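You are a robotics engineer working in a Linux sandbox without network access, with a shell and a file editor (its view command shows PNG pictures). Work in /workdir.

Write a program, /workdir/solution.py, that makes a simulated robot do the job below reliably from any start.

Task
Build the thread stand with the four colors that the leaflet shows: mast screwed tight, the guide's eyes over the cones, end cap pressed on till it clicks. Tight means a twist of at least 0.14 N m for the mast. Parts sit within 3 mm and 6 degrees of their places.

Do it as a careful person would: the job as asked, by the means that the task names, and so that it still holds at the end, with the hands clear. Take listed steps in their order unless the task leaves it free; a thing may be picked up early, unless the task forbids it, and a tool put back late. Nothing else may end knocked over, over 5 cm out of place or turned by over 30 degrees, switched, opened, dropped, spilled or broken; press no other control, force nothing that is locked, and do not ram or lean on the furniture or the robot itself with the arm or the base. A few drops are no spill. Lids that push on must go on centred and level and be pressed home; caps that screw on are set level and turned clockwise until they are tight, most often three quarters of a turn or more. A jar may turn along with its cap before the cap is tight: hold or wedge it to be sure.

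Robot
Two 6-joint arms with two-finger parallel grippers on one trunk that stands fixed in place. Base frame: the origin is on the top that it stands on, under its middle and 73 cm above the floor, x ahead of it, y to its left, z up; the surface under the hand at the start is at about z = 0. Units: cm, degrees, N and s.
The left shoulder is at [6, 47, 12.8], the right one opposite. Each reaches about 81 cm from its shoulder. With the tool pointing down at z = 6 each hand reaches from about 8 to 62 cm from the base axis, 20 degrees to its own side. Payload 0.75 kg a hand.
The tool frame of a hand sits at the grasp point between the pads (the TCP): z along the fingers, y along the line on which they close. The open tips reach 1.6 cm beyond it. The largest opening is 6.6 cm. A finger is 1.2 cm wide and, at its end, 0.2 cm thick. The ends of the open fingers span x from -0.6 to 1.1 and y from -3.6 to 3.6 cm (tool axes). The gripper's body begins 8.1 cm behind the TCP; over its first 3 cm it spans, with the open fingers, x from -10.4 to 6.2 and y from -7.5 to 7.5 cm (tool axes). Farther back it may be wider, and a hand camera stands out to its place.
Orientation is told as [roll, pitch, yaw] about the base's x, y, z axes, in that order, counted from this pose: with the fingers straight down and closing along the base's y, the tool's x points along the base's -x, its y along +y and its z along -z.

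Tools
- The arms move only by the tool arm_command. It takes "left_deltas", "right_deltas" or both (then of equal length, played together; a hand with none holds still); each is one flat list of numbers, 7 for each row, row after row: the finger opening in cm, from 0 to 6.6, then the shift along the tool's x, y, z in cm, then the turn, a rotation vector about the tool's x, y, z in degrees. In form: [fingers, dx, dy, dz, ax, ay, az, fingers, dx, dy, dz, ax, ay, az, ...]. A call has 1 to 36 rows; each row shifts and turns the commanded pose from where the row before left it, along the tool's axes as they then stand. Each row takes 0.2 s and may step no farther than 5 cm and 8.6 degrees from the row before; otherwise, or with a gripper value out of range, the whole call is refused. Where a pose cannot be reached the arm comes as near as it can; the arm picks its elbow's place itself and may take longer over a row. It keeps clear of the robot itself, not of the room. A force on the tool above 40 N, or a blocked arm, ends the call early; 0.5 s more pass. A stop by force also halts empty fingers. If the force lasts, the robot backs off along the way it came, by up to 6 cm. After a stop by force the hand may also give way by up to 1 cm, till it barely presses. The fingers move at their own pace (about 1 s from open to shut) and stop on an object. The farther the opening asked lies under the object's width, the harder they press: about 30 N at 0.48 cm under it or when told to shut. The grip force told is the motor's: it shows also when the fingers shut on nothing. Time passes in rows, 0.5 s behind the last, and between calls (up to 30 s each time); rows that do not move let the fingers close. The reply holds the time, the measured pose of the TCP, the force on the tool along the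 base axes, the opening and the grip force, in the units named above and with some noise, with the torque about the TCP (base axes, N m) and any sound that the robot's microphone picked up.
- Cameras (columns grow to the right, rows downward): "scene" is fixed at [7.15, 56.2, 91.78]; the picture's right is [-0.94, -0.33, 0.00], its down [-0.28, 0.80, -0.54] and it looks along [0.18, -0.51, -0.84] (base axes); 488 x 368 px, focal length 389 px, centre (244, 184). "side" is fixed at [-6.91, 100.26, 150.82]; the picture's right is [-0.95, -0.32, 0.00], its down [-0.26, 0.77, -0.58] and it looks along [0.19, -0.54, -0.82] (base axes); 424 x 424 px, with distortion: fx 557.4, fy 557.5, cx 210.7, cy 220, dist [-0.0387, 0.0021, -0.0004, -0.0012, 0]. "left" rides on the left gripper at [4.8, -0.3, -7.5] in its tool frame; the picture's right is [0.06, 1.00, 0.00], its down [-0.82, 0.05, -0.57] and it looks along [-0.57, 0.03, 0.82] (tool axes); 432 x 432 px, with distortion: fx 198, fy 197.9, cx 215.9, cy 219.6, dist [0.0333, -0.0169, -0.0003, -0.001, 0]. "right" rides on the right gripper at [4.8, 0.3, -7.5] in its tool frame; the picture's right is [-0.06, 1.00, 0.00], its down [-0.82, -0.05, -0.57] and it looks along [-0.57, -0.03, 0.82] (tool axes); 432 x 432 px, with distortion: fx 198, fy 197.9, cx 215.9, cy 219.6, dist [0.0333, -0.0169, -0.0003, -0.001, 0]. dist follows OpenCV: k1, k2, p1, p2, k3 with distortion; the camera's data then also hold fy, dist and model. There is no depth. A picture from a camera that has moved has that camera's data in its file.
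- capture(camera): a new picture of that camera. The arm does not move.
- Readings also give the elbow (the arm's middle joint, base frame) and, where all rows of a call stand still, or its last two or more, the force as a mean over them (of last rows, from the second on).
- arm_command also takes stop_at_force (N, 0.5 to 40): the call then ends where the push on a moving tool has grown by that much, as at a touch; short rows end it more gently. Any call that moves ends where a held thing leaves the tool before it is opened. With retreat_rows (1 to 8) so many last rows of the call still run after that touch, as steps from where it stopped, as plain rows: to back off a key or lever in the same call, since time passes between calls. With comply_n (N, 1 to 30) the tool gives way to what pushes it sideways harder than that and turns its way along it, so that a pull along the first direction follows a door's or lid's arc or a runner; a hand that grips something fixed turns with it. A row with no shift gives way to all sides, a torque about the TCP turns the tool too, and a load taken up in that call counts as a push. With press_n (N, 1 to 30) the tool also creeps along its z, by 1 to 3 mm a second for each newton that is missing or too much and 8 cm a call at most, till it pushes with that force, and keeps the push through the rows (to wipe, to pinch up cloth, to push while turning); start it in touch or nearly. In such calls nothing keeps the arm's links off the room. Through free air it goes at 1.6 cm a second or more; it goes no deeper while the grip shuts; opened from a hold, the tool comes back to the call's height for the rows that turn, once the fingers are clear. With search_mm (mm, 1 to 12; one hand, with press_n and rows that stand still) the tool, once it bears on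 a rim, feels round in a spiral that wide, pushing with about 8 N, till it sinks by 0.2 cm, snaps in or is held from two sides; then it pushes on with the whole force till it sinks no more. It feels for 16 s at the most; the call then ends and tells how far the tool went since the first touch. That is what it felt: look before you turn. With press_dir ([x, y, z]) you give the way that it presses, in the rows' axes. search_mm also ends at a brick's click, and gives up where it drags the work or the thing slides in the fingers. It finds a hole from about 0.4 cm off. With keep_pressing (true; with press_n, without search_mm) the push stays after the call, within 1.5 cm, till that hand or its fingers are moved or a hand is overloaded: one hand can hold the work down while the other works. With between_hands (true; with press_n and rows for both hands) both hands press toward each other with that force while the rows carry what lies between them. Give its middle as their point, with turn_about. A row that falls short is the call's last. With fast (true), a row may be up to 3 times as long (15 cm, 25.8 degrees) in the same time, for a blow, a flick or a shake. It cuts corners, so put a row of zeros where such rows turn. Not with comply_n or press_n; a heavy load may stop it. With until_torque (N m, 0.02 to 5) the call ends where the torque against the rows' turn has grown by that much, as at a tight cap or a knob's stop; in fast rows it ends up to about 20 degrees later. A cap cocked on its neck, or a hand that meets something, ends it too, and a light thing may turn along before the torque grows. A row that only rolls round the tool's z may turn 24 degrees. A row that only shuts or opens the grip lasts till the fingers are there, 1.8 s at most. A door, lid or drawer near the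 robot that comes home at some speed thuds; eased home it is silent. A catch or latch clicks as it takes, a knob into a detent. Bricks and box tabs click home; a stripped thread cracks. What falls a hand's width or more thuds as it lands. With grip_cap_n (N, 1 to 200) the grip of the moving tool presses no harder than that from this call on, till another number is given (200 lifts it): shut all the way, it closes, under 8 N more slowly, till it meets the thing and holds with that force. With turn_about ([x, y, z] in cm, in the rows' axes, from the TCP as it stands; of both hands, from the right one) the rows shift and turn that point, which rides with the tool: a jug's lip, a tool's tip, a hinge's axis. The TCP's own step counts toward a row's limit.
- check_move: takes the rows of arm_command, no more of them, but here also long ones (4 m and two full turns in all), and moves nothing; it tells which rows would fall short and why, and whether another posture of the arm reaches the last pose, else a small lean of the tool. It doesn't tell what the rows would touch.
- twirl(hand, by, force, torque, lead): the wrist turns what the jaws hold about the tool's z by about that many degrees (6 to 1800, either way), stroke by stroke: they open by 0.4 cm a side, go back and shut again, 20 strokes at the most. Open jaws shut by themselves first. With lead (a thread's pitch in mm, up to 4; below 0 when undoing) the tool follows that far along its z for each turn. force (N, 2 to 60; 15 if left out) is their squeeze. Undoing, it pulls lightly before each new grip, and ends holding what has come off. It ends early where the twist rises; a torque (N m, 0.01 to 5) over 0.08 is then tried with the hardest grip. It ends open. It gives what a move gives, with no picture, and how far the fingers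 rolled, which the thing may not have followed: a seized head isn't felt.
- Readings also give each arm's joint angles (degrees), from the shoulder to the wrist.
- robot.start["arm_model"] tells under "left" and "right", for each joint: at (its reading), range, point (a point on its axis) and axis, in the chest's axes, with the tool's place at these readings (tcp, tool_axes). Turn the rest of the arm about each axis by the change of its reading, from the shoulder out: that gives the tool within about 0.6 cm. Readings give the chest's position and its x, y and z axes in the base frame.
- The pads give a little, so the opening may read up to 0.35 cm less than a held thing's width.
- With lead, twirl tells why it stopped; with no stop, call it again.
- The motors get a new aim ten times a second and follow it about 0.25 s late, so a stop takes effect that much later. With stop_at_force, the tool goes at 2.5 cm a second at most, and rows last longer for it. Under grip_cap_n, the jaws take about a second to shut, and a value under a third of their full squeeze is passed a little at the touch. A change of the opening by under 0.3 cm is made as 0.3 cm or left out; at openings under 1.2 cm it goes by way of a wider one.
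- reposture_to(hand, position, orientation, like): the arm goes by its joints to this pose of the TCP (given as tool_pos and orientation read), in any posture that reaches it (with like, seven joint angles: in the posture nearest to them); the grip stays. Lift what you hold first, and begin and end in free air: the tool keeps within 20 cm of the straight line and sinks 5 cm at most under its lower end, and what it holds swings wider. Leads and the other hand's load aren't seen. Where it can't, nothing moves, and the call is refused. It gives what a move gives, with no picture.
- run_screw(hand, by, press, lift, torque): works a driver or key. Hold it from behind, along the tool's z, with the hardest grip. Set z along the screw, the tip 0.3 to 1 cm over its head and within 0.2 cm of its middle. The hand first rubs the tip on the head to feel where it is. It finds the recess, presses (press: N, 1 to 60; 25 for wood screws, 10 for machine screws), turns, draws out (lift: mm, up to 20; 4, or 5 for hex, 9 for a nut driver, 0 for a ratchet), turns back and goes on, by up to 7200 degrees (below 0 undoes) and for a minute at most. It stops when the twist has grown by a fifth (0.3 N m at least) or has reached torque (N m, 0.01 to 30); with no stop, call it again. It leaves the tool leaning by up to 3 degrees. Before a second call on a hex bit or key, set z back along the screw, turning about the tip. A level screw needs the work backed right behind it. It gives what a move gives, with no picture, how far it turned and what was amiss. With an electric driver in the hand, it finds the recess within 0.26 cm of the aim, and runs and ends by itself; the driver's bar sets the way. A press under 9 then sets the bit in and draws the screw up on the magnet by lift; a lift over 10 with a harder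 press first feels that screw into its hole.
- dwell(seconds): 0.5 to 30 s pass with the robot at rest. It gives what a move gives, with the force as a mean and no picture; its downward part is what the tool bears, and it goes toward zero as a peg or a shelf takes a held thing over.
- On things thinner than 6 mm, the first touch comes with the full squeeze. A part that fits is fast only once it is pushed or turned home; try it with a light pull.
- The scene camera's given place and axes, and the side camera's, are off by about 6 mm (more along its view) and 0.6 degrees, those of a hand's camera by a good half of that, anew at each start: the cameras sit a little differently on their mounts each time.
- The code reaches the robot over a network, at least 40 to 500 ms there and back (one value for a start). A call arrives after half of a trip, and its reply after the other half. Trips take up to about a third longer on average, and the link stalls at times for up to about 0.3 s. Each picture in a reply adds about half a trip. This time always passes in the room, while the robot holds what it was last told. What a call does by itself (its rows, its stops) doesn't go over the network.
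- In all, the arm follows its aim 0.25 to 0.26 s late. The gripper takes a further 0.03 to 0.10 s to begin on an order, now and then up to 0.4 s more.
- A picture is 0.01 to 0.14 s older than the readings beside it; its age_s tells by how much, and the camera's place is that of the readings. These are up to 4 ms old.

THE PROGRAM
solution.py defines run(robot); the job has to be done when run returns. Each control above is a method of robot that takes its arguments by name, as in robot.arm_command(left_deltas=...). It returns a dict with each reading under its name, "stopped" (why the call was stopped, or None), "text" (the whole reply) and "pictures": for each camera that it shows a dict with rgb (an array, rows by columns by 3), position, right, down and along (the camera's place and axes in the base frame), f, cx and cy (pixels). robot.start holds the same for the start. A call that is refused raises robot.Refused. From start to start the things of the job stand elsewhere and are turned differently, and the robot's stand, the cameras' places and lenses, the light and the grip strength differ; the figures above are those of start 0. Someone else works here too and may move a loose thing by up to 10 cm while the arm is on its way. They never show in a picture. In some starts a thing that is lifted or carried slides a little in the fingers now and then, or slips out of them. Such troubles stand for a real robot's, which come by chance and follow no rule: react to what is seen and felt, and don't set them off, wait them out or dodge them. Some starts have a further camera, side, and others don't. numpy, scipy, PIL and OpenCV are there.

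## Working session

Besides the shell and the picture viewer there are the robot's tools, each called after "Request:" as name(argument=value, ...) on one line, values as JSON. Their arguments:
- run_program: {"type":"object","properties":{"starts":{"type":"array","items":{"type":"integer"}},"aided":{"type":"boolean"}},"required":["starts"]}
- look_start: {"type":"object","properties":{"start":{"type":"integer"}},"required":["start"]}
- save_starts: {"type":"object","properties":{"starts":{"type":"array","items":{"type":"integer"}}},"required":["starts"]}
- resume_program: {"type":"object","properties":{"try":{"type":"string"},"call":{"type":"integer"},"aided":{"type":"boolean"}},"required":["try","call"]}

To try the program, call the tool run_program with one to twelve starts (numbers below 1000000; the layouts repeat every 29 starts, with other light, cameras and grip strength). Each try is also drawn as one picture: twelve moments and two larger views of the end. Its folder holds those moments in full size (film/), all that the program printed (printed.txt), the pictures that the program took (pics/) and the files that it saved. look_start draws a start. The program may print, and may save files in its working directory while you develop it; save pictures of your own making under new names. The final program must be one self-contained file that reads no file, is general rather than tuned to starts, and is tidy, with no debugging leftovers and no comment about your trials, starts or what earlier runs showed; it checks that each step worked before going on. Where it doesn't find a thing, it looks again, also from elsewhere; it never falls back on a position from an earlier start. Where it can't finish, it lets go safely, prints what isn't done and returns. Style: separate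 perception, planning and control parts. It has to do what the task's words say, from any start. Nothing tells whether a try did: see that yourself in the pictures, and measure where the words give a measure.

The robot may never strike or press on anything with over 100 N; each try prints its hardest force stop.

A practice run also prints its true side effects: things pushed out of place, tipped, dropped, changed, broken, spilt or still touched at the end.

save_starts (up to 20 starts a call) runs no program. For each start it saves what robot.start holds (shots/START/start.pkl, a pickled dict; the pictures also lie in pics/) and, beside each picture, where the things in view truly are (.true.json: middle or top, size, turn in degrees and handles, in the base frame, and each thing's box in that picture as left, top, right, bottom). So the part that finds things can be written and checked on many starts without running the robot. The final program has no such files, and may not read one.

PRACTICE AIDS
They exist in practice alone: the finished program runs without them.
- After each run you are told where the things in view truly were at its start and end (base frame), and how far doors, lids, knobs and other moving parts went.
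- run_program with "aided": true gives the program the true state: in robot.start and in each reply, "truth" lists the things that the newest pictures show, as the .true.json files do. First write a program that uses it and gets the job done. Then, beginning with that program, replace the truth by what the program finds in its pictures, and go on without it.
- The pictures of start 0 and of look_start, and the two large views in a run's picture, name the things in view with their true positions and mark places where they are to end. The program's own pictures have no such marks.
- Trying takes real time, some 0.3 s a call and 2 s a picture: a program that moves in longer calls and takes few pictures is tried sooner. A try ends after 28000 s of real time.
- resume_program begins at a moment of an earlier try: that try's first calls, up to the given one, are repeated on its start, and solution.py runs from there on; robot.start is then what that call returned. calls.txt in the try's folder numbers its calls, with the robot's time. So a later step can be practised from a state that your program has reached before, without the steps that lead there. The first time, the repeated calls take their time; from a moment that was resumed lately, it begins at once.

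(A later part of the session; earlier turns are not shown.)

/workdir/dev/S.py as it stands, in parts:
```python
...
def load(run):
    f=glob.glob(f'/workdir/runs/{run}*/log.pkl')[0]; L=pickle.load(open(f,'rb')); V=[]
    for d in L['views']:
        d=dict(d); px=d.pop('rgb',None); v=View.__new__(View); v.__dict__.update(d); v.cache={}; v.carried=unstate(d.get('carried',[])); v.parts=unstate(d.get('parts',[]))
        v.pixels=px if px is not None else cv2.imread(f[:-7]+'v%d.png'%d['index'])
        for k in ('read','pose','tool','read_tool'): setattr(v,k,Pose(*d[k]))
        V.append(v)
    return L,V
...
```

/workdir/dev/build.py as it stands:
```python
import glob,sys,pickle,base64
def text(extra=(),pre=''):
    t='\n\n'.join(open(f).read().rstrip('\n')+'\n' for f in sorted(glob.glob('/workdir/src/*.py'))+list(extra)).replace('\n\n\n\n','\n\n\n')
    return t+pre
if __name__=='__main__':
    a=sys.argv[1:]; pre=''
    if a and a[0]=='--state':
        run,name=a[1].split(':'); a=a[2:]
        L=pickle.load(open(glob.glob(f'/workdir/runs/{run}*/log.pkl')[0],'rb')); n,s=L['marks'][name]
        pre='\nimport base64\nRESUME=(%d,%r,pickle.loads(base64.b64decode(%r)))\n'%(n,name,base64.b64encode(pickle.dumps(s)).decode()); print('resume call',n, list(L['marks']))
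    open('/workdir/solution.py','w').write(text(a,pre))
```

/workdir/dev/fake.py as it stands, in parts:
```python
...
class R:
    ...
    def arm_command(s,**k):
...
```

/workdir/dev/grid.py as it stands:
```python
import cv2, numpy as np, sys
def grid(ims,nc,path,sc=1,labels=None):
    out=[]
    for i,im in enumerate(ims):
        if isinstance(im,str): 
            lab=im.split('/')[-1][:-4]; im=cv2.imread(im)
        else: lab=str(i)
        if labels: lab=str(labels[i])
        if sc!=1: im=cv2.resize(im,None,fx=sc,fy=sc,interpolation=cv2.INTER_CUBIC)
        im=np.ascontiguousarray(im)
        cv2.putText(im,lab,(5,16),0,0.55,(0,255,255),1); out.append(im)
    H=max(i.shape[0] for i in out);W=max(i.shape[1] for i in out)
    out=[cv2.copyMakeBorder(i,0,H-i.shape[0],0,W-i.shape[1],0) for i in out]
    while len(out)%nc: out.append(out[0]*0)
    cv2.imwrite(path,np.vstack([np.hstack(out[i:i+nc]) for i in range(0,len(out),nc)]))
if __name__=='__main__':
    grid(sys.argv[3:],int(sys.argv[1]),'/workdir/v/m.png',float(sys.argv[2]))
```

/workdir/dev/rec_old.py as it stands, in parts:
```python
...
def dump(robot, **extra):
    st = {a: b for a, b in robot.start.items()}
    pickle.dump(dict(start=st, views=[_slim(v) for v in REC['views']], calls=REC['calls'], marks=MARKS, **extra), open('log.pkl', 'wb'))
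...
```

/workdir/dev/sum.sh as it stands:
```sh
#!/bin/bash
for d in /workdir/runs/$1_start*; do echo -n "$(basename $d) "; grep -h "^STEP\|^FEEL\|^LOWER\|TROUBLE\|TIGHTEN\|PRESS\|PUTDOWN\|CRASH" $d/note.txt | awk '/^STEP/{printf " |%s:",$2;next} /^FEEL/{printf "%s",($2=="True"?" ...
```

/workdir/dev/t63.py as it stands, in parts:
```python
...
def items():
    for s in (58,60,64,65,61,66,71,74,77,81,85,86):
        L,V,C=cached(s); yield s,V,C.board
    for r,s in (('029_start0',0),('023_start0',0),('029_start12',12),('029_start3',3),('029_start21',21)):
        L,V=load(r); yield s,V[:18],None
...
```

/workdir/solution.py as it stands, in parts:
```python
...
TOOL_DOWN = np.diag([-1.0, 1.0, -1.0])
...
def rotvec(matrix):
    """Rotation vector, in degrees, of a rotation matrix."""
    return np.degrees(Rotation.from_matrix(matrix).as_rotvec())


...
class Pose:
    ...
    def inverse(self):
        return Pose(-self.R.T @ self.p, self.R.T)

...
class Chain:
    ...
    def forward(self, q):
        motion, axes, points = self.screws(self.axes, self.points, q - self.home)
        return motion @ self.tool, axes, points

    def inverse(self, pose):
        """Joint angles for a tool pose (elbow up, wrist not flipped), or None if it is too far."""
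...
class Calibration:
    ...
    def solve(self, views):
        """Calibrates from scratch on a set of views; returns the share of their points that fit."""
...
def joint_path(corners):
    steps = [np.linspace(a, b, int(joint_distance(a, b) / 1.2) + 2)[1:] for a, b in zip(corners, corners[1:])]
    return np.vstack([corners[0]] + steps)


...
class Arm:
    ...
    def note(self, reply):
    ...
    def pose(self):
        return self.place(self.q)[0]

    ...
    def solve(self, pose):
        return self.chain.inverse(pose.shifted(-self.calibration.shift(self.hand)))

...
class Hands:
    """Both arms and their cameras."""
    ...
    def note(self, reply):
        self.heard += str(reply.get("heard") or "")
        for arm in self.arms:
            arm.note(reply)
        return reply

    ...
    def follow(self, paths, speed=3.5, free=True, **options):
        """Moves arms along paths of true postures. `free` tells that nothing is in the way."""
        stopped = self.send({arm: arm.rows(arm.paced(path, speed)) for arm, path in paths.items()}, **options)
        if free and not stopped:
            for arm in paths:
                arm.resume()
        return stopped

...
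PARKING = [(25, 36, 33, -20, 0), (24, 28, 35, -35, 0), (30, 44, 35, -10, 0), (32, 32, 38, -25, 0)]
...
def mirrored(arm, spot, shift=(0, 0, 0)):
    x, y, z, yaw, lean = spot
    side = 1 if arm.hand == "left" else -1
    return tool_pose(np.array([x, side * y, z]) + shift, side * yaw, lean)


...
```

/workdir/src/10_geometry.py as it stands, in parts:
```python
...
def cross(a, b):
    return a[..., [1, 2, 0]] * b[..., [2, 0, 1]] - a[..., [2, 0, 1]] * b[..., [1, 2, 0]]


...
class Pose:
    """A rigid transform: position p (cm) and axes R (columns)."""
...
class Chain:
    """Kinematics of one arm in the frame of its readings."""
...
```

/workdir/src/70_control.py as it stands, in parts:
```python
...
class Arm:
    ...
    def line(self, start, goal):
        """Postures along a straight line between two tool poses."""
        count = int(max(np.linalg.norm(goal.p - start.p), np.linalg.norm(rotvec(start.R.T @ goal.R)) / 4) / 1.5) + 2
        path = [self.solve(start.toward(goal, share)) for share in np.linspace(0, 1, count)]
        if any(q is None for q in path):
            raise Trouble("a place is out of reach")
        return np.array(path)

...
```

```bash
cd /workdir && cat > dev/exp_joint.py <<'EOF'
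import pickle
def run(robot):
    hands = Hands(robot); arm = hands.left; log = []
    r = hands.right
    hands.follow({r: joint_path([r.q, r.q - [0, 10, 0, 0, 0, 0], r.solve(mirrored(r, PARKING[0]))])})
    ch = arm.chain; rng = np.random.default_rng(1)
    for q0 in ([61, 31, 40, -2, 86, 3], [60, -2, 84, 6, 92, -87]):
        c = np.array(q0, float); pose = ch.forward(c)[0]
        rep = robot.reposture_to(hand='left', position=list(map(float, pose.p)), orientation=list(map(float, Rotation.from_matrix(pose.R @ TOOL_DOWN.T).as_euler('xyz', degrees=True))))
        def rec(tag, rep): arm.note(rep); log.append((tag, c.copy(), arm.read_q.copy(), np.array(rep['left_joint angles']), arm.force, arm.torque, rep['clock']))
        rec('rep', rep)
        def go(tag, d, n=1):
            nonlocal c
            rows = []
            for k in range(n):
                s = ch.forward(c)[0].inverse() @ ch.forward(c + d / n)[0]; c = c + d / n
                rows += [6.6, *map(float, s.p), *map(float, rotvec(s.R))]
            rec(tag, robot.arm_command(left_deltas=rows))
        for j, st in ((0, .1), (1, .25), (2, .2), (3, .12), (4, .12)):
            for s in [1] * 7 + [-1] * 14 + [1] * 7: go('j%d' % j, np.eye(6)[j] * st * s)
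            rec('dwell', robot.dwell(seconds=2))
        for j in (1, 2, 4):
            for s, n in ((3, 3), (-3, 3), (3, 1), (-3, 1)):
                go('big%d' % j, np.eye(6)[j] * s, n); go('still', np.zeros(6)); 
        for k in range(40): go('rand', rng.normal(size=6) * [.15, .7, .5, .3, .3, .1] - .3 * (c - q0))
    pickle.dump((log, {k: v for k, v in robot.start.items() if k != 'pictures'}), open('joint.pkl', 'wb'))
EOF
python3 dev/build.py dev/exp_joint.py && tail -3 solution.py
```

```text
                go('big%d' % j, np.eye(6)[j] * s, n); go('still', np.zeros(6)); 
        for k in range(40): go('rand', rng.normal(size=6) * [.15, .7, .5, .3, .3, .1] - .3 * (c - q0))
    pickle.dump((log, {k: v for k, v in robot.start.items() if k != 'pictures'}), open('joint.pkl', 'wb'))
```

Request:
run_program(starts=[21,4])

```text
start 21: the program ran to its end; ended at 359 s after 421 calls; force stops 0; side effects: none; picture: runs/031_start21/film.png
truly, at the start (base frame, cm): cone stand base middle [29.8, -3.0, 4.8], turned -90.0 degrees; cone holder middle [26.0, 19.0, 3.0], turned -90.0 degrees; cone holder middle [39.1, 27.7, 3.0], turned -1.0 degrees; cone holder middle [34.6, 16.8, 3.0], turned -1.0 degrees; cone holder middle [45.0, 37.2, 3.0], turned 126.0 degrees; blue thread cone middle [43.5, -28.2, 6.1], turned 54.0 degrees; white thread cone middle [26.0, -24.5, 6.1], turned -90.0 degrees; black thread cone middle [39.4, -37.4, 6.1], turned 13.0 degrees; beige thread cone middle [35.0, -24.5, 6.1], turned -90.0 degrees; thread guide middle [43.9, -4.5, 1.6], turned 96.0 degrees; mast middle [27.0, 36.8, 13.8], turned -90.0 degrees; end cap middle [32.9, 40.5, 1.9], turned -107.0 degrees; green work board middle [34.5, -3.0, 0.5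], turned -90.0 degrees; red thread cone middle [26.0, -33.5, 6.1], turned -90.0 degrees; leaflet middle [60.9, 10.8, 13.3], turned -90.0 degrees; peg block middle [27.0, 36.8, 2.5], turned -90.0 degrees
truly, at the end (base frame, cm): cone stand base middle [29.8, -3.0, 4.8], turned -90.0 degrees; cone holder middle [26.0, 19.0, 3.0], turned -90.0 degrees; cone holder middle [39.1, 27.7, 3.0], turned -1.0 degrees; cone holder middle [34.6, 16.8, 3.0], turned -1.0 degrees; cone holder middle [45.0, 37.2, 3.0], turned 126.0 degrees; blue thread cone middle [43.5, -28.2, 6.1], turned 54.0 degrees; white thread cone middle [26.0, -24.5, 6.1], turned -90.0 degrees; black thread cone middle [39.4, -37.4, 6.1], turned 13.0 degrees; beige thread cone middle [35.0, -24.5, 6.1], turned -90.0 degrees; thread guide middle [43.9, -4.5, 1.6], turned 96.0 degrees; mast middle [27.0, 36.8, 13.8], turned -90.0 degrees; end cap middle [32.9, 40.5, 1.9], turned -107.0 degrees; red thread cone middle [26.0, -33.5, 6.1], turned -90.0 degrees; green work board middle [34.5, -3.0, 0.5], turned -90.0 degrees; peg block middle [27.0, 36.8, 2.5], turned -90.0 degrees; leaflet middle [60.9, 10.8, 13.3], turned -90.0 degrees

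start 4: the program ran to its end; ended at 457 s after 421 calls; force stops 0; side effects: none; picture: runs/031_start4/film.png
truly, at the start (base frame, cm): cone stand base middle [25.8, 1.4, 4.8], turned -76.0 degrees; cone holder middle [26.0, 24.0, 3.0], turned -90.0 degrees; cone holder middle [26.0, 32.8, 3.0], turned -90.0 degrees; cone holder middle [34.8, 24.0, 3.0], turned -90.0 degrees; cone holder middle [37.6, 43.9, 3.0], turned 85.0 degrees; blue thread cone middle [39.9, -35.3, 6.1], turned 146.0 degrees; white thread cone middle [26.0, -19.5, 6.1], turned -90.0 degrees; black thread cone middle [30.9, -39.8, 6.1], turned 17.0 degrees; beige thread cone middle [35.0, -19.5, 6.1], turned -90.0 degrees; thread guide middle [43.2, 2.0, 1.6], turned -90.0 degrees; mast middle [27.0, 41.8, 13.8], turned -90.0 degrees; end cap middle [42.9, 28.4, 1.9], turned -132.0 degrees; red thread cone middle [26.0, -28.5, 6.1], turned -90.0 degrees; green work board middle [34.5, 2.0, 0.5], turned -90.0 degrees; peg block middle [27.0, 41.8, 2.5], turned -90.0 degrees; leaflet middle [63.5, 5.0, 13.3], turned -90.0 degrees
truly, at the end (base frame, cm): cone stand base middle [25.8, 1.4, 4.8], turned -76.0 degrees; cone holder middle [26.0, 24.0, 3.0], turned -90.0 degrees; cone holder middle [26.0, 32.8, 3.0], turned -90.0 degrees; cone holder middle [34.8, 24.0, 3.0], turned -90.0 degrees; cone holder middle [37.6, 43.9, 3.0], turned 85.0 degrees; blue thread cone middle [39.9, -35.3, 6.1], turned 146.0 degrees; white thread cone middle [26.0, -19.5, 6.1], turned -90.0 degrees; black thread cone middle [30.9, -39.8, 6.1], turned 17.0 degrees; beige thread cone middle [35.0, -19.5, 6.1], turned -90.0 degrees; thread guide middle [43.2, 2.0, 1.6], turned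 -90.0 degrees; mast middle [27.0, 41.8, 13.8], turned -90.0 degrees; end cap middle [42.9, 28.4, 1.9], turned -132.0 degrees; red thread cone middle [26.0, -28.5, 6.1], turned -90.0 degrees; green work board middle [34.5, 2.0, 0.5], turned -90.0 degrees; peg block middle [27.0, 41.8, 2.5], turned -90.0 degrees
```

```bash
cd /workdir/dev && cat > t73.py <<'EOF'
from S import *
import matplotlib; matplotlib.use('Agg'); import matplotlib.pyplot as plt
fig,ax=plt.subplots(4,6,figsize=(19,11))
for r,s in enumerate(sys.argv[1:]):
    log,st=pickle.load(open(f'/workdir/runs/{s}/joint.pkl','rb'))
    reps=[i for i,l in enumerate(log) if l[0]=='rep']+[len(log)]
    for p in (0,1):
        Lg=log[reps[p]:reps[p+1]]; C=np.array([l[1] for l in Lg]); Q=np.array([l[2] for l in Lg]); T=np.array([l[0] for l in Lg])
        for j in range(5):
            m=T=='j%d'%j; a=ax[2*r+p,j]; a.plot(C[m,j]-C[0,j],Q[m,j]-C[0,j],'.-'); a.plot(C[m,j]-C[0,j],C[m,j]-C[0,j],'k:')
            for k in range(6):
                if k!=j: a.plot(C[m,j]-C[0,j],Q[m,k]-Q[m,k][0],lw=.6,color='C%d'%(k+1))
            a.set_title('%s post%d j%d'%(s,p,j),fontsize=9); a.grid()
        m=np.nonzero(T=='rand')[0]; a=ax[2*r+p,5]
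        for j in (1,2,4): a.plot(Q[m,j]-Q[m-1,j],C[m,j]-Q[m,j],'.')
        a.grid()
plt.tight_layout(); plt.savefig('/workdir/v/j.png',dpi=80)
EOF
python3 t73.py 031_start21 031_start4
```

```text
Traceback (most recent call last):
  File "/workdir/dev/t73.py", line 2, in <module>
    import matplotlib; matplotlib.use('Agg'); import matplotlib.pyplot as plt
    ^^^^^^^^^^^^^^^^^
ModuleNotFoundError: No module named 'matplotlib'
```

View /workdir/v/j.png

```text
The path /workdir/v/j.png does not exist. Please provide a valid path.
```

```bash
cd /workdir/dev && cat > plot.py <<'EOF'
import numpy as np, cv2
COL=[(200,0,0),(0,140,0),(0,0,220),(0,160,200),(200,0,200),(160,160,0),(90,90,90)]
def panel(series,title='',w=310,h=250,grid=None):
    """series: (x,y,colour index,style)"""
    im=np.full((h,w,3),255,np.uint8); X=np.concatenate([s[0] for s in series]); Y=np.concatenate([s[1] for s in series])
    x0,x1,y0,y1=X.min(),X.max()+1e-6,Y.min(),Y.max()+1e-6
    f=lambda x,y:(int(35+(x-x0)/(x1-x0)*(w-45)),int(h-20-(y-y0)/(y1-y0)*(h-40)))
    for lo,hi,v in ((x0,x1,0),(y0,y1,1)):
        st=min([s*10.**e for e in range(-3,4) for s in (1,2,5)],key=lambda s:abs((hi-lo)/s-6))
        for t in np.arange(np.ceil(lo/st),hi/st)*st:
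            a,b=(f(t,y0),f(t,y1)) if v==0 else (f(x0,t),f(x1,t)); cv2.line(im,a,b,(225,)*3)
            cv2.putText(im,'%g'%round(t,3),(a[0]-8,h-5) if v==0 else (1,a[1]+3),0,.35,(0,0,0))
    for x,y,c,s in series:
        P=[f(a,b) for a,b in zip(x,y)]
        if '-' in s: cv2.polylines(im,[np.array(P)],False,COL[c],1,cv2.LINE_AA)
        if '.' in s:
            for p in P: cv2.circle(im,p,2,COL[c],-1)
    cv2.putText(im,title,(40,13),0,.45,(0,0,0)); return im
def save(rows,name='/workdir/v/j.png'): cv2.imwrite(name,np.vstack([np.hstack(r) for r in rows]))
EOF
cat > t73.py <<'EOF'
from S import *
from plot import *
R=[]
for r,s in enumerate(sys.argv[1:]):
    log,st=pickle.load(open(f'/workdir/runs/{s}/joint.pkl','rb'))
    reps=[i for i,l in enumerate(log) if l[0]=='rep']+[len(log)]
    for p in (0,1):
        Lg=log[reps[p]:reps[p+1]]; C=np.array([l[1] for l in Lg]); Q=np.array([l[2] for l in Lg]); T=np.array([l[0] for l in Lg]); row=[]
        for j in range(5):
            m=T=='j%d'%j; x=C[m,j]-C[0,j]
            row.append(panel([(x,Q[m,j]-C[0,j],j,'.-'),(x,x,6,'-')]+[(x,Q[m,k]-Q[m,k][0],k,'-') for k in range(5) if k!=j],'%s post%d j%d'%(s,p,j)))
        R.append(row)
save(R)
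EOF
python3 t73.py 031_start21 031_start4
```

```text
(no output)
```

View /workdir/v/j.png

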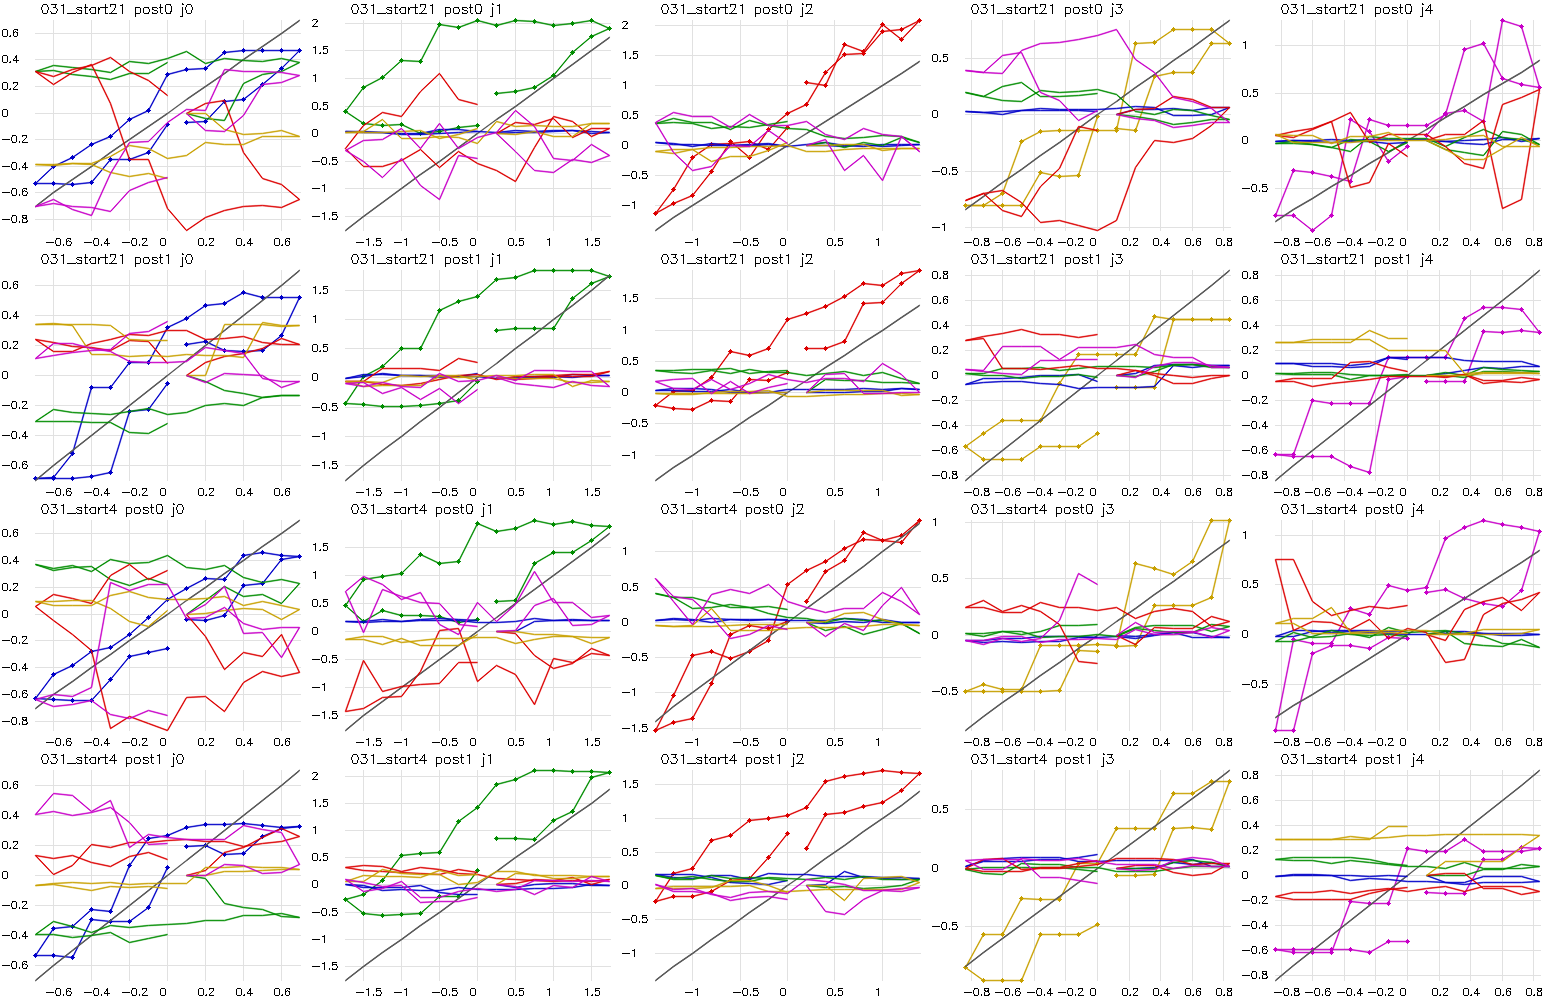

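```bash
cd /workdir/dev && cat > t74.py <<'EOF'
from S import *
for s in sys.argv[1:]:
    log,st=pickle.load(open(f'/workdir/runs/{s}/joint.pkl','rb')); ch=Chain(st,'left')
    reps=[i for i,l in enumerate(log) if l[0]=='rep']+[len(log)]
    for p in (0,1):
        Lg=log[reps[p]:reps[p+1]]; C=np.array([l[1] for l in Lg]); Q=np.array([l[2] for l in Lg]); J=np.array([l[3] for l in Lg])[:,Chain.JOINTS]; T=np.array([l[0] for l in Lg])
        print(s,p,'finer-joints rms',np.std(Q-J,0))
        for tag in ('dwell','still'):
            m=np.nonzero(T==tag)[0]; print('  ',tag,'dq rms',np.sqrt(np.mean((Q[m]-Q[m-1])**2,0)))
        if s==sys.argv[1]:
            for i in np.nonzero([t.startswith('big') for t in T])[0]: print('    ',T[i],'dc',(C[i]-C[i-1])[[1,2,4]],'dq',(Q[i]-Q[i-1])[[1,2,4]],'c-q',(C[i]-Q[i])[[1,2,4]],'then',(Q[i+1]-Q[i])[[1,2,4]])
        m=np.nonzero(T=='rand')[0]
        for j in range(5):
            best=min((np.std(0)+np.sqrt(np.mean((np.clip(Q[m-1,j],C[m,j]-sag-pl,C[m,j]-sag+pl)-Q[m,j])**2)),sag,pl) for sag in np.arange(-1.5,.6,.05) for pl in np.arange(0,1.3,.03))
            print('   j',j,'rms %.2f sag %.2f play %.2f'%best,end=';')
        print()
EOF
python3 t74.py 031_start21 031_start4
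```

```text
031_start21 0 finer-joints rms [0.03 0.06 0.11 0.04 0.08 0.04]
   dwell dq rms [0.02 0.08 0.2  0.1  0.16 0.03]
   still dq rms [0.02 0.1  0.15 0.01 0.18 0.01]
     big1 dc [3. 0. 0.] dq [ 2.87 -0.52  0.66] c-q [-0.74  0.11 -0.49] then [-0.11  0.19 -0.18]
     big1 dc [-3.  0.  0.] dq [-1.13 -0.46  0.39] c-q [-2.5   0.38 -0.7 ] then [-0.02 -0.03  0.05]
     big1 dc [3. 0. 0.] dq [ 0.46  1.36 -1.01] c-q [ 0.06 -0.95  0.27] then [ 0.26 -0.03  0.17]
     big1 dc [-3.  0.  0.] dq [-1.08 -0.12 -0.01] c-q [-2.12 -0.8   0.11] then [ 0.04 -0.15  0.11]
     big2 dc [0. 3. 0.] dq [-0.52  2.57  0.16] c-q [-1.64 -0.22 -0.17] then [-0.01 -0.01  0.01]
     big2 dc [ 0. -3.  0.] dq [ 0.17 -2.15 -0.22] c-q [-1.8  -1.06  0.04] then [-0.08  0.06 -0.08]
     big2 dc [0. 3. 0.] dq [-0.24  2.84 -0.19] c-q [-1.48 -0.96  0.31] then [ 0.05 -0.05  0.1 ]
     big2 dc [ 0. -3.  0.] dq [ 0.12 -2.62  0.08] c-q [-1.66 -1.29  0.13] then [-0.02 -0.17  0.08]
     big4 dc [0. 0. 3.] dq [-0.02 -0.35  2.87] c-q [-1.62 -0.77  0.18] then [-0.14  0.23 -0.19]
     big4 dc [ 0.  0. -3.] dq [ 0.06 -0.4  -2.36] c-q [-1.53 -0.6  -0.27] then [ 0.06 -0.19  0.13]
     big4 dc [0. 0. 3.] dq [-0.06 -0.02  2.58] c-q [-1.54 -0.39  0.02] then [ 0.11 -0.28  0.47]
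     big4 dc [ 0.  0. -3.] dq [-0.08  0.3  -3.32] c-q [-1.57 -0.41 -0.13] then [ 0.02 -0.08  0.06]
   j 0 rms 0.06 sag -0.05 play 0.12;   j 1 rms 0.14 sag -1.30 play 0.81;   j 2 rms 0.32 sag -0.20 play 0.15;   j 3 rms 0.14 sag 0.05 play 0.12;   j 4 rms 0.27 sag -0.30 play 0.09;
031_start21 1 finer-joints rms [0.04 0.04 0.05 0.04 0.05 0.05]
   dwell dq rms [0.01 0.04 0.12 0.   0.06 0.02]
   still dq rms [0.01 0.04 0.05 0.   0.05 0.01]
     big1 dc [3. 0. 0.] dq [ 2.5  -0.03  0.02] c-q [ 0.24 -0.79 -0.03] then [ 0.04  0.03 -0.06]
     big1 dc [-3.  0.  0.] dq [-1.63  0.05 -0.01] c-q [-1.17 -0.87  0.04] then [-0.06  0.02 -0.06]
     big1 dc [3. 0. 0.] dq [ 1.86 -0.11  0.15] c-q [ 0.03 -0.78 -0.05] then [ 0.02  0.03 -0.05]
     big1 dc [-3.  0.  0.] dq [-1.58 -0.03  0.03] c-q [-1.41 -0.78 -0.02] then [-0.08  0.04 -0.06]
     big2 dc [0. 3. 0.] dq [-0.43  2.79 -0.07] c-q [-0.9  -0.6   0.11] then [0.02 0.01 0.07]
     big2 dc [ 0. -3.  0.] dq [-0.07 -2.64  0.21] c-q [-0.85 -0.98 -0.17] then [ 0.03 -0.07  0.04]
     big2 dc [0. 3. 0.] dq [-0.09  2.6  -0.13] c-q [-0.8  -0.5  -0.08] then [-0.01  0.1   0.  ]
     big2 dc [ 0. -3.  0.] dq [-0.01 -2.19 -0.08] c-q [-0.78 -1.41 -0.  ] then [-0.01 -0.04 -0.05]
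     big4 dc [0. 0. 3.] dq [-0.04 -0.19  2.65] c-q [-0.73 -1.18  0.39] then [-0.02 -0.01  0.03]
     big4 dc [ 0.  0. -3.] dq [-0.02 -0.13 -2.56] c-q [-0.69 -1.04 -0.09] then [ 0.02 -0.04 -0.08]
     big4 dc [0. 0. 3.] dq [-0.04  0.    2.57] c-q [-0.66 -1.    0.43] then [-0.02  0.01  0.01]
     big4 dc [ 0.  0. -3.] dq [-0.   -0.   -2.41] c-q [-0.64 -1.01 -0.17] then [ 0.06 -0.11  0.05]
   j 0 rms 0.07 sag -0.05 play 0.12;   j 1 rms 0.06 sag -0.45 play 0.63;   j 2 rms 0.10 sag -0.90 play 0.39;   j 3 rms 0.10 sag 0.10 play 0.12;   j 4 rms 0.12 sag 0.05 play 0.18;
031_start4 0 finer-joints rms [0.03 0.06 0.1  0.04 0.07 0.05]
   dwell dq rms [0.02 0.1  0.12 0.01 0.12 0.02]
   still dq rms [0.02 0.13 0.22 0.06 0.21 0.02]
   j 0 rms 0.04 sag -0.05 play 0.15;   j 1 rms 0.14 sag -1.20 play 0.96;   j 2 rms 0.24 sag -0.40 play 0.54;   j 3 rms 0.11 sag 0.10 play 0.12;   j 4 rms 0.27 sag -0.20 play 0.15;
031_start4 1 finer-joints rms [0.04 0.04 0.05 0.04 0.05 0.04]
   dwell dq rms [0.02 0.04 0.07 0.   0.07 0.03]
   still dq rms [0.02 0.06 0.1  0.01 0.1  0.02]
   j 0 rms 0.08 sag -0.10 play 0.12;   j 1 rms 0.06 sag -0.35 play 0.57;   j 2 rms 0.11 sag -1.30 play 0.45;   j 3 rms 0.13 sag 0.10 play 0.09;   j 4 rms 0.13 sag 0.40 play 0.27;
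```

```bash
cd /workdir/dev && cat > t75.py <<'EOF'
from S import *
D=[]
for s in ('031_start21','031_start4'):
    log,st=pickle.load(open(f'/workdir/runs/{s}/joint.pkl','rb')); ch=Chain(st,'left')
    reps=[i for i,l in enumerate(log) if l[0]=='rep']+[len(log)]
    for p in (0,1):
        Lg=log[reps[p]:reps[p+1]]; D.append((ch,np.array([l[1] for l in Lg]),np.array([l[3] for l in Lg])[:,Chain.JOINTS]*.5+.5*np.array([l[2] for l in Lg]),[l[0] for l in Lg]))
def sim(ch,C,T,lam,tp,tr,w):
    q=C[0].copy(); out=[q.copy()]; nb=0
    for i in range(1,len(C)):
        n=1
        if T[i].startswith('big'): n=3 if nb%4<2 else 1; nb+=1
        for k in range(2*n):
            g=ch.forward(C[i-1]+(C[i]-C[i-1])*(k+1)/2/n)[0]
            for it in range(30):
                t,ax,pt=ch.forward(q); ep=(g.p-t.p)/100; er=cv2.Rodrigues(g.R@t.R.T)[0][:,0]
                if np.linalg.norm(ep)<tp and np.linalg.norm(er)<tr: break
                J=np.vstack([cross(ax,(t.p-pt)/100).T,w*ax.T]); q=q+np.degrees(J.T@np.linalg.solve(J@J.T+lam**2*np.eye(6),np.r_[ep,w*er]))
        out.append(q.copy())
    return np.array(out)
def score(K,Q):
    r=[]
    for j in (2,3,4):
        sag=np.arange(-1.6,.6,.05)[:,None,None]; pl=np.arange(0,.8,.04)[None,:,None]
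        r.append(np.sqrt(np.mean((np.clip(Q[:-1,j],K[1:,j]-sag-pl,K[1:,j]-sag+pl)-Q[1:,j])**2,2)).min())
    return np.array(r)
print('plain',*[score(C,Q) for ch,C,Q,T in D])
for lam,tp,tr,w in itertools.product((.01,.05),(.0005,.001,.002),(.005,.02),(1,.2)):
    print(lam,tp,tr,w,*[score(sim(ch,C,T,lam,tp,tr,w),Q) for ch,C,Q,T in D],flush=True)
EOF
time python3 t75.py
```

```text
plain [0.3  0.1  0.25] [0.08 0.08 0.11] [0.23 0.09 0.23] [0.11 0.09 0.11]
0.01 0.0005 0.005 1 [0.3  0.1  0.26] [0.08 0.08 0.11] [0.24 0.09 0.23] [0.11 0.09 0.12]
0.01 0.0005 0.005 0.2 [0.3  0.1  0.26] [0.08 0.08 0.11] [0.24 0.09 0.23] [0.11 0.09 0.12]
0.01 0.0005 0.02 1 [0.3  0.1  0.26] [0.08 0.08 0.11] [0.24 0.09 0.23] [0.11 0.09 0.12]
0.01 0.0005 0.02 0.2 [0.3  0.1  0.26] [0.08 0.08 0.11] [0.24 0.09 0.23] [0.11 0.09 0.12]
0.01 0.001 0.005 1 [0.3  0.1  0.26] [0.08 0.08 0.11] [0.24 0.1  0.23] [0.11 0.09 0.12]
0.01 0.001 0.005 0.2 [0.3  0.1  0.26] [0.08 0.08 0.11] [0.24 0.1  0.23] [0.11 0.09 0.12]
0.01 0.001 0.02 1 [0.3  0.1  0.26] [0.08 0.08 0.11] [0.24 0.1  0.23] [0.11 0.1  0.12]
0.01 0.001 0.02 0.2 [0.3  0.1  0.26] [0.08 0.08 0.11] [0.24 0.1  0.23] [0.11 0.1  0.12]
0.01 0.002 0.005 1 [0.3  0.1  0.26] [0.1  0.08 0.11] [0.24 0.1  0.23] [0.12 0.1  0.12]
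0.01 0.002 0.005 0.2 [0.3  0.1  0.26] [0.1  0.08 0.11] [0.24 0.1  0.23] [0.12 0.1  0.12]
0.01 0.002 0.02 1 [0.3  0.11 0.26] [0.1  0.09 0.12] [0.24 0.11 0.24] [0.12 0.1  0.12]
0.01 0.002 0.02 0.2 [0.3  0.11 0.26] [0.1  0.09 0.12] [0.24 0.11 0.24] [0.12 0.1  0.12]
0.05 0.0005 0.005 1 [0.31 0.1  0.26] [0.08 0.08 0.11] [0.25 0.09 0.23] [0.11 0.09 0.12]
0.05 0.0005 0.005 0.2 [0.33 0.1  0.27] [0.08 0.08 0.11] [0.27 0.09 0.24] [0.11 0.09 0.12]
0.05 0.0005 0.02 1 [0.31 0.1  0.26] [0.08 0.08 0.11] [0.25 0.09 0.23] [0.11 0.09 0.12]
0.05 0.0005 0.02 0.2 [0.33 0.1  0.27] [0.08 0.08 0.11] [0.27 0.09 0.24] [0.11 0.09 0.12]
0.05 0.001 0.005 1 [0.31 0.1  0.26] [0.08 0.08 0.11] [0.25 0.1  0.23] [0.11 0.09 0.12]
0.05 0.001 0.005 0.2 [0.33 0.1  0.27] [0.08 0.08 0.11] [0.27 0.1  0.24] [0.11 0.09 0.12]
0.05 0.001 0.02 1 [0.31 0.1  0.26] [0.08 0.08 0.11] [0.25 0.1  0.23] [0.11 0.1  0.12]
0.05 0.001 0.02 0.2 [0.33 0.1  0.27] [0.08 0.08 0.11] [0.27 0.1  0.24] [0.11 0.1  0.12]
0.05 0.002 0.005 1 [0.32 0.1  0.26] [0.1  0.08 0.11] [0.26 0.1  0.23] [0.12 0.1  0.12]
0.05 0.002 0.005 0.2 [0.33 0.1  0.27] [0.1  0.08 0.11] [0.28 0.09 0.24] [0.12 0.09 0.12]
0.05 0.002 0.02 1 [0.32 0.11 0.27] [0.1  0.09 0.12] [0.26 0.11 0.24] [0.12 0.1  0.12]
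0.05 0.002 0.02 0.2 [0.32 0.11 0.28] [0.1  0.09 0.12] [0.28 0.11 0.25] [0.12 0.1  0.12]
real	0m12.739s
user	0m12.505s
sys	0m0.277s
```

```bash
cd /workdir/dev && cat > t76.py <<'EOF'
exec(open('t75.py').read().split("print('plain'")[0])
def quant(ch,C,gp,gr):
    out=[]
    for c in C:
        p=ch.forward(c)[0]; e=Rotation.from_matrix(p.R@TOOL_DOWN.T).as_euler('xyz',degrees=True)
        out.append(ch.inverse(Pose(np.round(p.p/gp)*gp,Rotation.from_euler('xyz',np.round(e/gr)*gr,degrees=True).as_matrix()@TOOL_DOWN)))
    return np.array(out)
for gp,gr in itertools.product((.001,.05,.1,.2),(.001,.1,.25,.5)): print(gp,gr,*[score(quant(ch,C,gp,gr),Q) for ch,C,Q,T in D])
ch,C,Q,T=D[0]; ch2,C2,Q2,T2=D[2]
for i in range(0,30): print(T[i],'%.1f'%(C[i,0]-C[0,0]),(Q[i]-C[i])[:5],(Q2[i]-C2[i])[:5])
EOF
python3 t76.py
```

```text
0.001 0.001 [0.3  0.1  0.25] [0.08 0.08 0.11] [0.23 0.09 0.23] [0.11 0.09 0.11]
0.001 0.1 [0.31 0.1  0.26] [0.08 0.08 0.11] [0.24 0.09 0.23] [0.11 0.09 0.11]
0.001 0.25 [0.34 0.11 0.28] [0.09 0.08 0.11] [0.25 0.11 0.25] [0.11 0.09 0.12]
0.001 0.5 [0.33 0.13 0.28] [0.1  0.1  0.13] [0.28 0.12 0.25] [0.11 0.11 0.11]
0.05 0.001 [0.3  0.1  0.26] [0.08 0.08 0.11] [0.24 0.09 0.23] [0.11 0.09 0.12]
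0.05 0.1 [0.31 0.1  0.26] [0.08 0.08 0.11] [0.24 0.09 0.24] [0.11 0.09 0.12]
0.05 0.25 [0.33 0.11 0.28] [0.09 0.08 0.11] [0.25 0.1  0.25] [0.11 0.09 0.12]
0.05 0.5 [0.33 0.13 0.28] [0.1  0.1  0.13] [0.28 0.12 0.25] [0.11 0.11 0.11]
0.1 0.001 [0.32 0.1  0.26] [0.1  0.08 0.11] [0.24 0.09 0.23] [0.12 0.09 0.12]
0.1 0.1 [0.32 0.1  0.26] [0.1  0.08 0.11] [0.24 0.09 0.23] [0.12 0.09 0.12]
0.1 0.25 [0.34 0.11 0.27] [0.1  0.08 0.11] [0.25 0.11 0.25] [0.12 0.09 0.12]
0.1 0.5 [0.34 0.13 0.28] [0.11 0.1  0.13] [0.28 0.12 0.25] [0.12 0.11 0.11]
0.2 0.001 [0.34 0.1  0.28] [0.1  0.08 0.11] [0.27 0.09 0.24] [0.11 0.09 0.12]
0.2 0.1 [0.35 0.1  0.28] [0.1  0.08 0.11] [0.27 0.09 0.24] [0.11 0.09 0.12]
0.2 0.25 [0.36 0.11 0.29] [0.11 0.08 0.11] [0.29 0.11 0.27] [0.12 0.09 0.12]
0.2 0.5 [0.36 0.13 0.29] [0.11 0.1  0.13] [0.3  0.12 0.25] [0.12 0.11 0.11]
rep 0.0 [-0.08  0.16  1.26  0.3   0.04] [-0.03  0.42  0.85  0.11  0.54]
j0 0.1 [-0.18  0.2   1.19  0.3   0.01] [-0.12  0.36  0.95  0.    0.26]
j0 0.2 [-0.28  0.18  1.23  0.3  -0.11] [-0.23  0.4   0.81  0.    0.3 ]
j0 0.3 [-0.2   0.18  1.24  0.19 -0.11] [-0.31  0.46  0.64  0.02  0.36]
j0 0.4 [-0.3   0.51  0.74  0.17  0.1 ] [-0.19  0.42  0.75  0.02  0.04]
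j0 0.5 [-0.29  0.55  0.54  0.18  0.27] [-0.29  0.43  0.74  0.02  0.04]
j0 0.6 [-0.28  0.56  0.52  0.19  0.27] [-0.2   0.39  0.82 -0.07 -0.05]
j0 0.7 [-0.22  0.59  0.47  0.12  0.3 ] [-0.29  0.47  0.68  0.02  0.06]
j0 0.6 [-0.11  0.61  0.44  0.11  0.36] [-0.13  0.53  0.61  0.09  0.06]
j0 0.5 [-0.02  0.65  0.4   0.12  0.36] [-0.02  0.52  0.63  0.1   0.05]
j0 0.4 [0.08 0.65 0.39 0.08 0.37] [0.02 0.54 0.54 0.09 0.08]
j0 0.3 [0.13 0.66 0.38 0.09 0.37] [-0.02  0.58  0.44  0.12  0.19]
j0 0.2 [0.12 0.64 0.3  0.04 0.07] [0.08 0.62 0.39 0.11 0.2 ]
j0 0.1 [ 0.21  0.68  0.3  -0.01  0.02] [0.1  0.63 0.38 0.11 0.2 ]
j0 0.0 [ 0.29  0.66  0.38 -0.02 -0.03] [0.1  0.72 0.22 0.11 0.42]
j0 -0.1 [ 0.11  0.64  0.77  0.02 -0.2 ] [0.09 0.7  0.19 0.11 0.42]
j0 -0.2 [ 0.18  0.64  0.77  0.03 -0.2 ] [0.07 0.69 0.21 0.14 0.4 ]
j0 -0.3 [ 0.11  0.6   1.08 -0.01 -0.37] [0.03 0.71 0.17 0.17 0.43]
j0 -0.4 [ 0.18  0.57  1.42 -0.09 -0.63] [ 0.11  0.61  0.71  0.08 -0.31]
j0 -0.5 [ 0.18  0.57  1.39 -0.09 -0.6 ] [ 0.11  0.63  0.87  0.09 -0.44]
j0 -0.6 [ 0.2   0.63  1.3  -0.09 -0.57] [ 0.12  0.62  1.02  0.08 -0.44]
j0 -0.7 [ 0.19  0.56  1.35 -0.09 -0.6 ] [ 0.09  0.64  1.12  0.1  -0.45]
j0 -0.6 [ 0.09  0.61  1.33 -0.09 -0.58] [-0.02  0.62  1.22  0.1  -0.48]
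j0 -0.5 [-0.07  0.55  1.36 -0.09 -0.59] [-0.12  0.63  1.2   0.1  -0.47]
j0 -0.4 [-0.11  0.54  1.42 -0.09 -0.6 ] [-0.22  0.63  1.14  0.1  -0.46]
j0 -0.3 [-0.08  0.53  1.4  -0.12 -0.61] [-0.19  0.59  1.29  0.02 -0.51]
j0 -0.2 [-0.17  0.55  1.35 -0.13 -0.48] [-0.11  0.51  1.33 -0.03 -0.53]
j0 -0.1 [-0.2   0.55  1.31 -0.12 -0.45] [-0.19  0.59  1.23 -0.04 -0.5 ]
j0 0.0 [-0.09  0.59  1.31 -0.14 -0.48] [-0.23  0.57  1.31  0.02 -0.51]
dwell 0.0 [-0.08  0.59  1.31 -0.15 -0.49] [-0.21  0.58  1.21  0.01 -0.48]
```

```bash
cd /workdir && for d in runs/030_start* runs/029_start*; do echo -n "$(basename $d) "; sed -n '/^STEP 8/,/^SCREW/p' $d/note.txt | awk '/^PICK/{printf "%s lean %s ",$3,$5} /^INSERT/{$1="";$2="";printf "%s ",$0} /^FEEL/{printf "%s",($2=="True"?"+":"-")}'; echo; done; dev/sum.sh 030 | cut -c1-200 | grep -v TROUBLE
```

```text
030_start0 left lean 0   q [83. 20. 62. -8. 99. -0.] -+
030_start14 left lean 8   q [72. 24. 55. 0. 95. -6.] --+
030_start16 left lean 15   q [58. 27. 51. 0. 88. 0.] --+
030_start2 left lean 0   q [60. 2. 86. -3. 91. 1.] +
030_start20 left lean 15   q [59. 26. 52. -2. 88. 5.] ----------------  q [58. 29. 46. 0. 93. -1.] ----+
030_start21 left lean 22   q [61. 35. 38. -2. 86. 3.] ----------------  q [61. 31. 47. -2. 79. 3.] -+
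030_start4 left lean 8   q [63. 30. 45. -1. 99. 2.] -+
030_start7 left lean 15   q [75. 25. 56. -3. 85. 5.] --+
029_start0 left lean 0   q [81. 21. 61. -5. 99. -2.] --+
029_start12 left lean 15   q [59. 26. 52. -1. 88. 8.] +
029_start21 left lean 22 
029_start3 left lean 22   q [67. 34. 40. -4. 86. 10.] -+
030_start0  |0:+ |1:+ |2:+ |3:+ |4:+ |5:+ |6:-+ |7:>+ |8:-+TT |9:+ |10:+PT CALLS 390 MB 266 cpu 54.78
030_start14  |0:---+ |1:+ |2:+ |3:+ |4:+ |5:+ |6:>-+ |7:>+ |8:--+TT |9:!!!!!!!! CALLS 476 MB 266 cpu 66.14
030_start16  |0:+ |1:+ |2:+ |3:+ |4:+ |5:+ |6:+ |7:+ |8:--+TT |9:>+ |10:>+PT CALLS 422 MB 266 cpu 65.28
030_start2  |0:+ |1:+ |2:+ |3:+ |4:>+ |5:+ |6:--+ |7:+ |8:+TT |9:+ |10:-+PT CALLS 401 MB 263 cpu 55.26
030_start20  |0:+ |1:+ |2:+ |3:!-+ |4:>+ |5:+ |6:+ |7:+ |8:----------------!----+TT |9:>+ |10:-+PT CALLS 652 MB 266 cpu 65.3
030_start21  |0:+ |1:+ |2:------+ |3:>+ |4:--+ |5:-+ |6:+ |7:+ |8:----------------!-+TT |9:>!!!!!!!! CALLS 734 MB 356 cpu 131.58
030_start4  |0:!+ |1:+ |2:+ |3:-+ |4:-+ |5:+ |6:+ |7:+ |8:-+TT |9:>---------+ |10:+PT CALLS 488 MB 273 cpu 88.46
030_start7  |0:-+ |1:+ |2:+ |3:+ |4:+ |5:+ |6:+ |7:---+ |8:--+TT |9:!!!!!!!> CALLS 465 MB 267 cpu 76.69
```

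```bash
cd /workdir && for s in 20; do echo "== $s"; sed -n '/^STEP 8/,/^SCREW/p' runs/030_start$s/note.txt | grep "^FEEL\|INSERT\|LOWER\|AIMED\|TROUBLE\| load\|refit base" | sed 's/  */ /g' | awk '/^ load/{l=$0; sub(/.*turned/,"",l); sub(/\].*/,"]",l);next} /refit base/{b=$0; sub(/.*moved/,"",b); sub(/\].*/,"]",b);next} /^AIMED/{a=$2" "$3" "$4;next} {print $0, "| A",a,"| L",l,"| B",b; a=""}' | cut -c1-230 | head -30; done
```

```text
== 20
INSERT left q [59. 26. 52. -2. 88. 5.] | A  | L  [ 0.08 -0.33 -0.02] | B 
FEEL False off [ 0.2 -0.09] h [0.64 0.62 0.61] side [0.22 0.11 0.14] Fz 2.6 | A  | L  [ 0.02 0.05 -0. ] | B  [ 0.05 -0.02 -0. ]
FEEL False off [-0.12 0.12] h [0.61 0.38 0.06 0.04 0.32] side [0.17 0.23 0.11 0.17 0.12] Fz -6.7 | A  | L  [-0.05 0.06 0.01] | B  [-0.01 0.01 -0. ]
FEEL False off [0.01 0.15] h [ 0.43 0.37 0.18 0.1 0.09 0.01 -0.03 -0.03] side [0.25 0.17 0.18 0.2 0.12 0.15 0.09 0.22] Fz 0.1 | A  | L  [-0.09 -0.03 0.02] | B  [ 0. 0. -0.]
FEEL False off [-0.01 -0.01] h [0.12 0.05 0.04 0.03] side [0.13 0.01 0.05 0.05] Fz 1.4 | A [ 0. -0.04 | L  [ 0.12 0.1 -0.03] | B  [-0. 0.02 -0. ]
FEEL False off [-0.13 0.2 ] h [0.32 0.44 0.44] side [0.23 0.11 0.11] Fz -0.5 | A  | L  [-0.02 0.05 0.01] | B  [ 0.02 -0.08 -0. ]
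FEEL False off [0.01 0.08] h [ 0.7 0.3 0.3 0.29 0.28 0.24 0.18 -0. 0. ] side [0.1 0.21 0.08 0.08 0.08 0.13 0.18 0.18 0.19] Fz 3.2 | A [ 0. -0.04 | L  [-0.02 -0.07 0. ] | B  [-0.02 0.05 0. ]
FEEL False off [0.11 0.02] h [0.36 0.36 0.36 0.46 0.46] side [0.12 0.11 0.13 0.11 0.11] Fz 0.3 | A [-0.04 -0.08 0. | L  [ 0.03 -0.28 -0.01] | B  [ 0.01 -0.01 -0.01]
FEEL False off [ 0.05 -0.12] h [ 0.71 0.62 0.18 0.11 0.17 -0.03 -0.03 -0.03] side [0.06 0.19 0.26 0.27 0.21 0.13 0.05 0.04] Fz -2.7 | A [-0.08 -0.08 0. | L  [ 0.07 -0.02 -0.02] | B  [-0.01 0.05 -0. ]
FEEL False off [-0.02 -0.16] h [0.51 0.48 0.34 0.28] side [0.17 0.16 0.04 0.12] Fz 1.9 | A [-0.12 -0.04 0. | L  [-0.05 -0.41 0.01] | B  [-0. -0.04 -0. ]
FEEL False off [ 0.06 -0.16] h [ 0.86 0.6 0.29 0.15 0.14 0.15 -0.01 -0.01 -0.02] side [0.19 0.05 0.09 0.13 0.13 0.04 0.17 0.23 0.07] Fz 3.1 | A [-0.08 -0.04 0. | L  [-0.07 -0. 0.02] | B  [ 0. 0. -0.]
FEEL False off [-0.11 0.09] h [0.19 0.19 0.29 0.33 0.26 0.2 ] side [0.27 0.27 0.14 0.15 0.25 0.3 ] Fz -2.3 | A [-0.08 0. 0. | L  [ 0.16 -0.78 -0.04] | B  [-0.01 0.04 0. ]
FEEL False off [-0.06 0.02] h [ 0.68 0.54 0.27 0.1 -0.03 -0.03 -0.01 -0.03 -0.03 -0.01] side [0.22 0.12 0.02 0.07 0.08 0.08 0.06 0.22 0.17 0.12] Fz 0.7 | A [0.12 0.08 0. | L  [ 0.09 0.08 -0.02] | B  [ 0.01 -0.05 -0. ]
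FEEL False off [0.06 0.13] h [0.5 0.51 0.49] side [0.14 0.12 0.17] Fz 2.4 | A [-0.12 -0.04 0. | L  [ 0.07 -0.68 -0.03] | B  [-0. 0.08 0. ]
FEEL False off [0.16 0.14] h [ 0.76 0.6 0.21 0.23 0.21 0.13 -0.03 -0.02 -0.02] side [0.15 0.11 0.21 0.08 0.07 0.08 0.21 0.17 0.1 ] Fz 0.8 | A [-0.12 -0.04 0. | L  [ 0.09 0.01 -0.02] | B  [ 0.02 -0.03 -0. ]
FEEL False off [ 0.23 -0.3 ] h [ 0.49 0.48 0.02 -0. 0.03 -0.04 -0.05 -0.06] side [0.05 0.05 0.12 0.14 0.12 0.38 0.24 0.11] Fz 1.2 | A [-0.12 -0.04 0. | L  [-0.22 -0.54 0.04] | B  [-0.01 -0.04 0. ]
FEEL False off [ 0.15 -0.01] h [ 0.54 0.49 0.38 0.24 0.24 0.19 -0. -0.03 -0.02] side [0.2 0.29 0.16 0.26 0.14 0.22 0.15 0.2 0.12] Fz 3.7 | A [-0.12 -0.04 0. | L  [-0.23 -0.05 0.05] | B  [-0.01 0.03 -0. ]
TROUBLE the mast does not go onto its pin ['persist', 'do', 'fit', 'outer', 'insert'] | A  | L  [-0.23 -0.05 0.05] | B  [-0.01 0.03 -0. ]
INSERT left q [58. 29. 46. 0. 93. -1.] | A  | L  [-0.23 -0.05 0.05] | B  [-0.04 -0.04 -0. ]
FEEL False off [0.15 0.06] h [ 0.47 0.37 0.3 0.29 0.01 -0.02 -0.03 -0.24 -0.26 -0.28] side [0.27 0.06 0.11 0.11 0.16 0.16 0.17 0.12 0.09 0.1 ] Fz 2.5 | A  | L  [-0.14 -0.89 0.04] | B  [0.05 0.07 0. ]
FEEL False off [ 0.05 -0.06] h [ 0.83 0.57 0.34 0.29 0.15 0.11 0.03 -0.01 -0.03] side [0.13 0.3 0.19 0.26 0.16 0.17 0.08 0.04 0.03] Fz 3.2 | A  | L  [ 0.15 0.34 -0.03] | B  [0.01 0.01 0. ]
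FEEL False off [-0.07 0.04] h [0.38 0.33 0.34 0.61] side [0.1 0.08 0.08 0.24] Fz -7.2 | A [-0.04 0. 0. | L  [-0.06 -0.01 0.01] | B  [-0.01 -0.06 0. ]
FEEL False off [ 0.06 -0.06] h [0.51 0.42 0.27 0.02 0. 0.01 0. 0.01] side [0.25 0.1 0.11 0.14 0.17 0.09 0.22 0.18] Fz 6.5 | A  | L  [-0.03 -0.04 0.01] | B  [ 0.01 -0.01 -0. ]
FEEL True off [ 0.02 -0.02] h [ 0.51 0.41 0.25 -0.04 -0.02 -0.07 -0.11 -0.45 -0.5 -0.71] side [0.09 0.11 0.15 0.08 0.14 0.09 0.08 0.03 0.01 0.03] Fz 1.5 | A [-0.04 0.04 0. | L  [-0.01 -0.44 0. ] | B  [-0.02 0.07 0. ]
LOWER True [ 0.12 0.12 -0.06] F [ 8.2 -12.8 6.1] | A  | L  [ 0.11 0.17 -0.02] | B  [-0.02 0.07 0. ]
```

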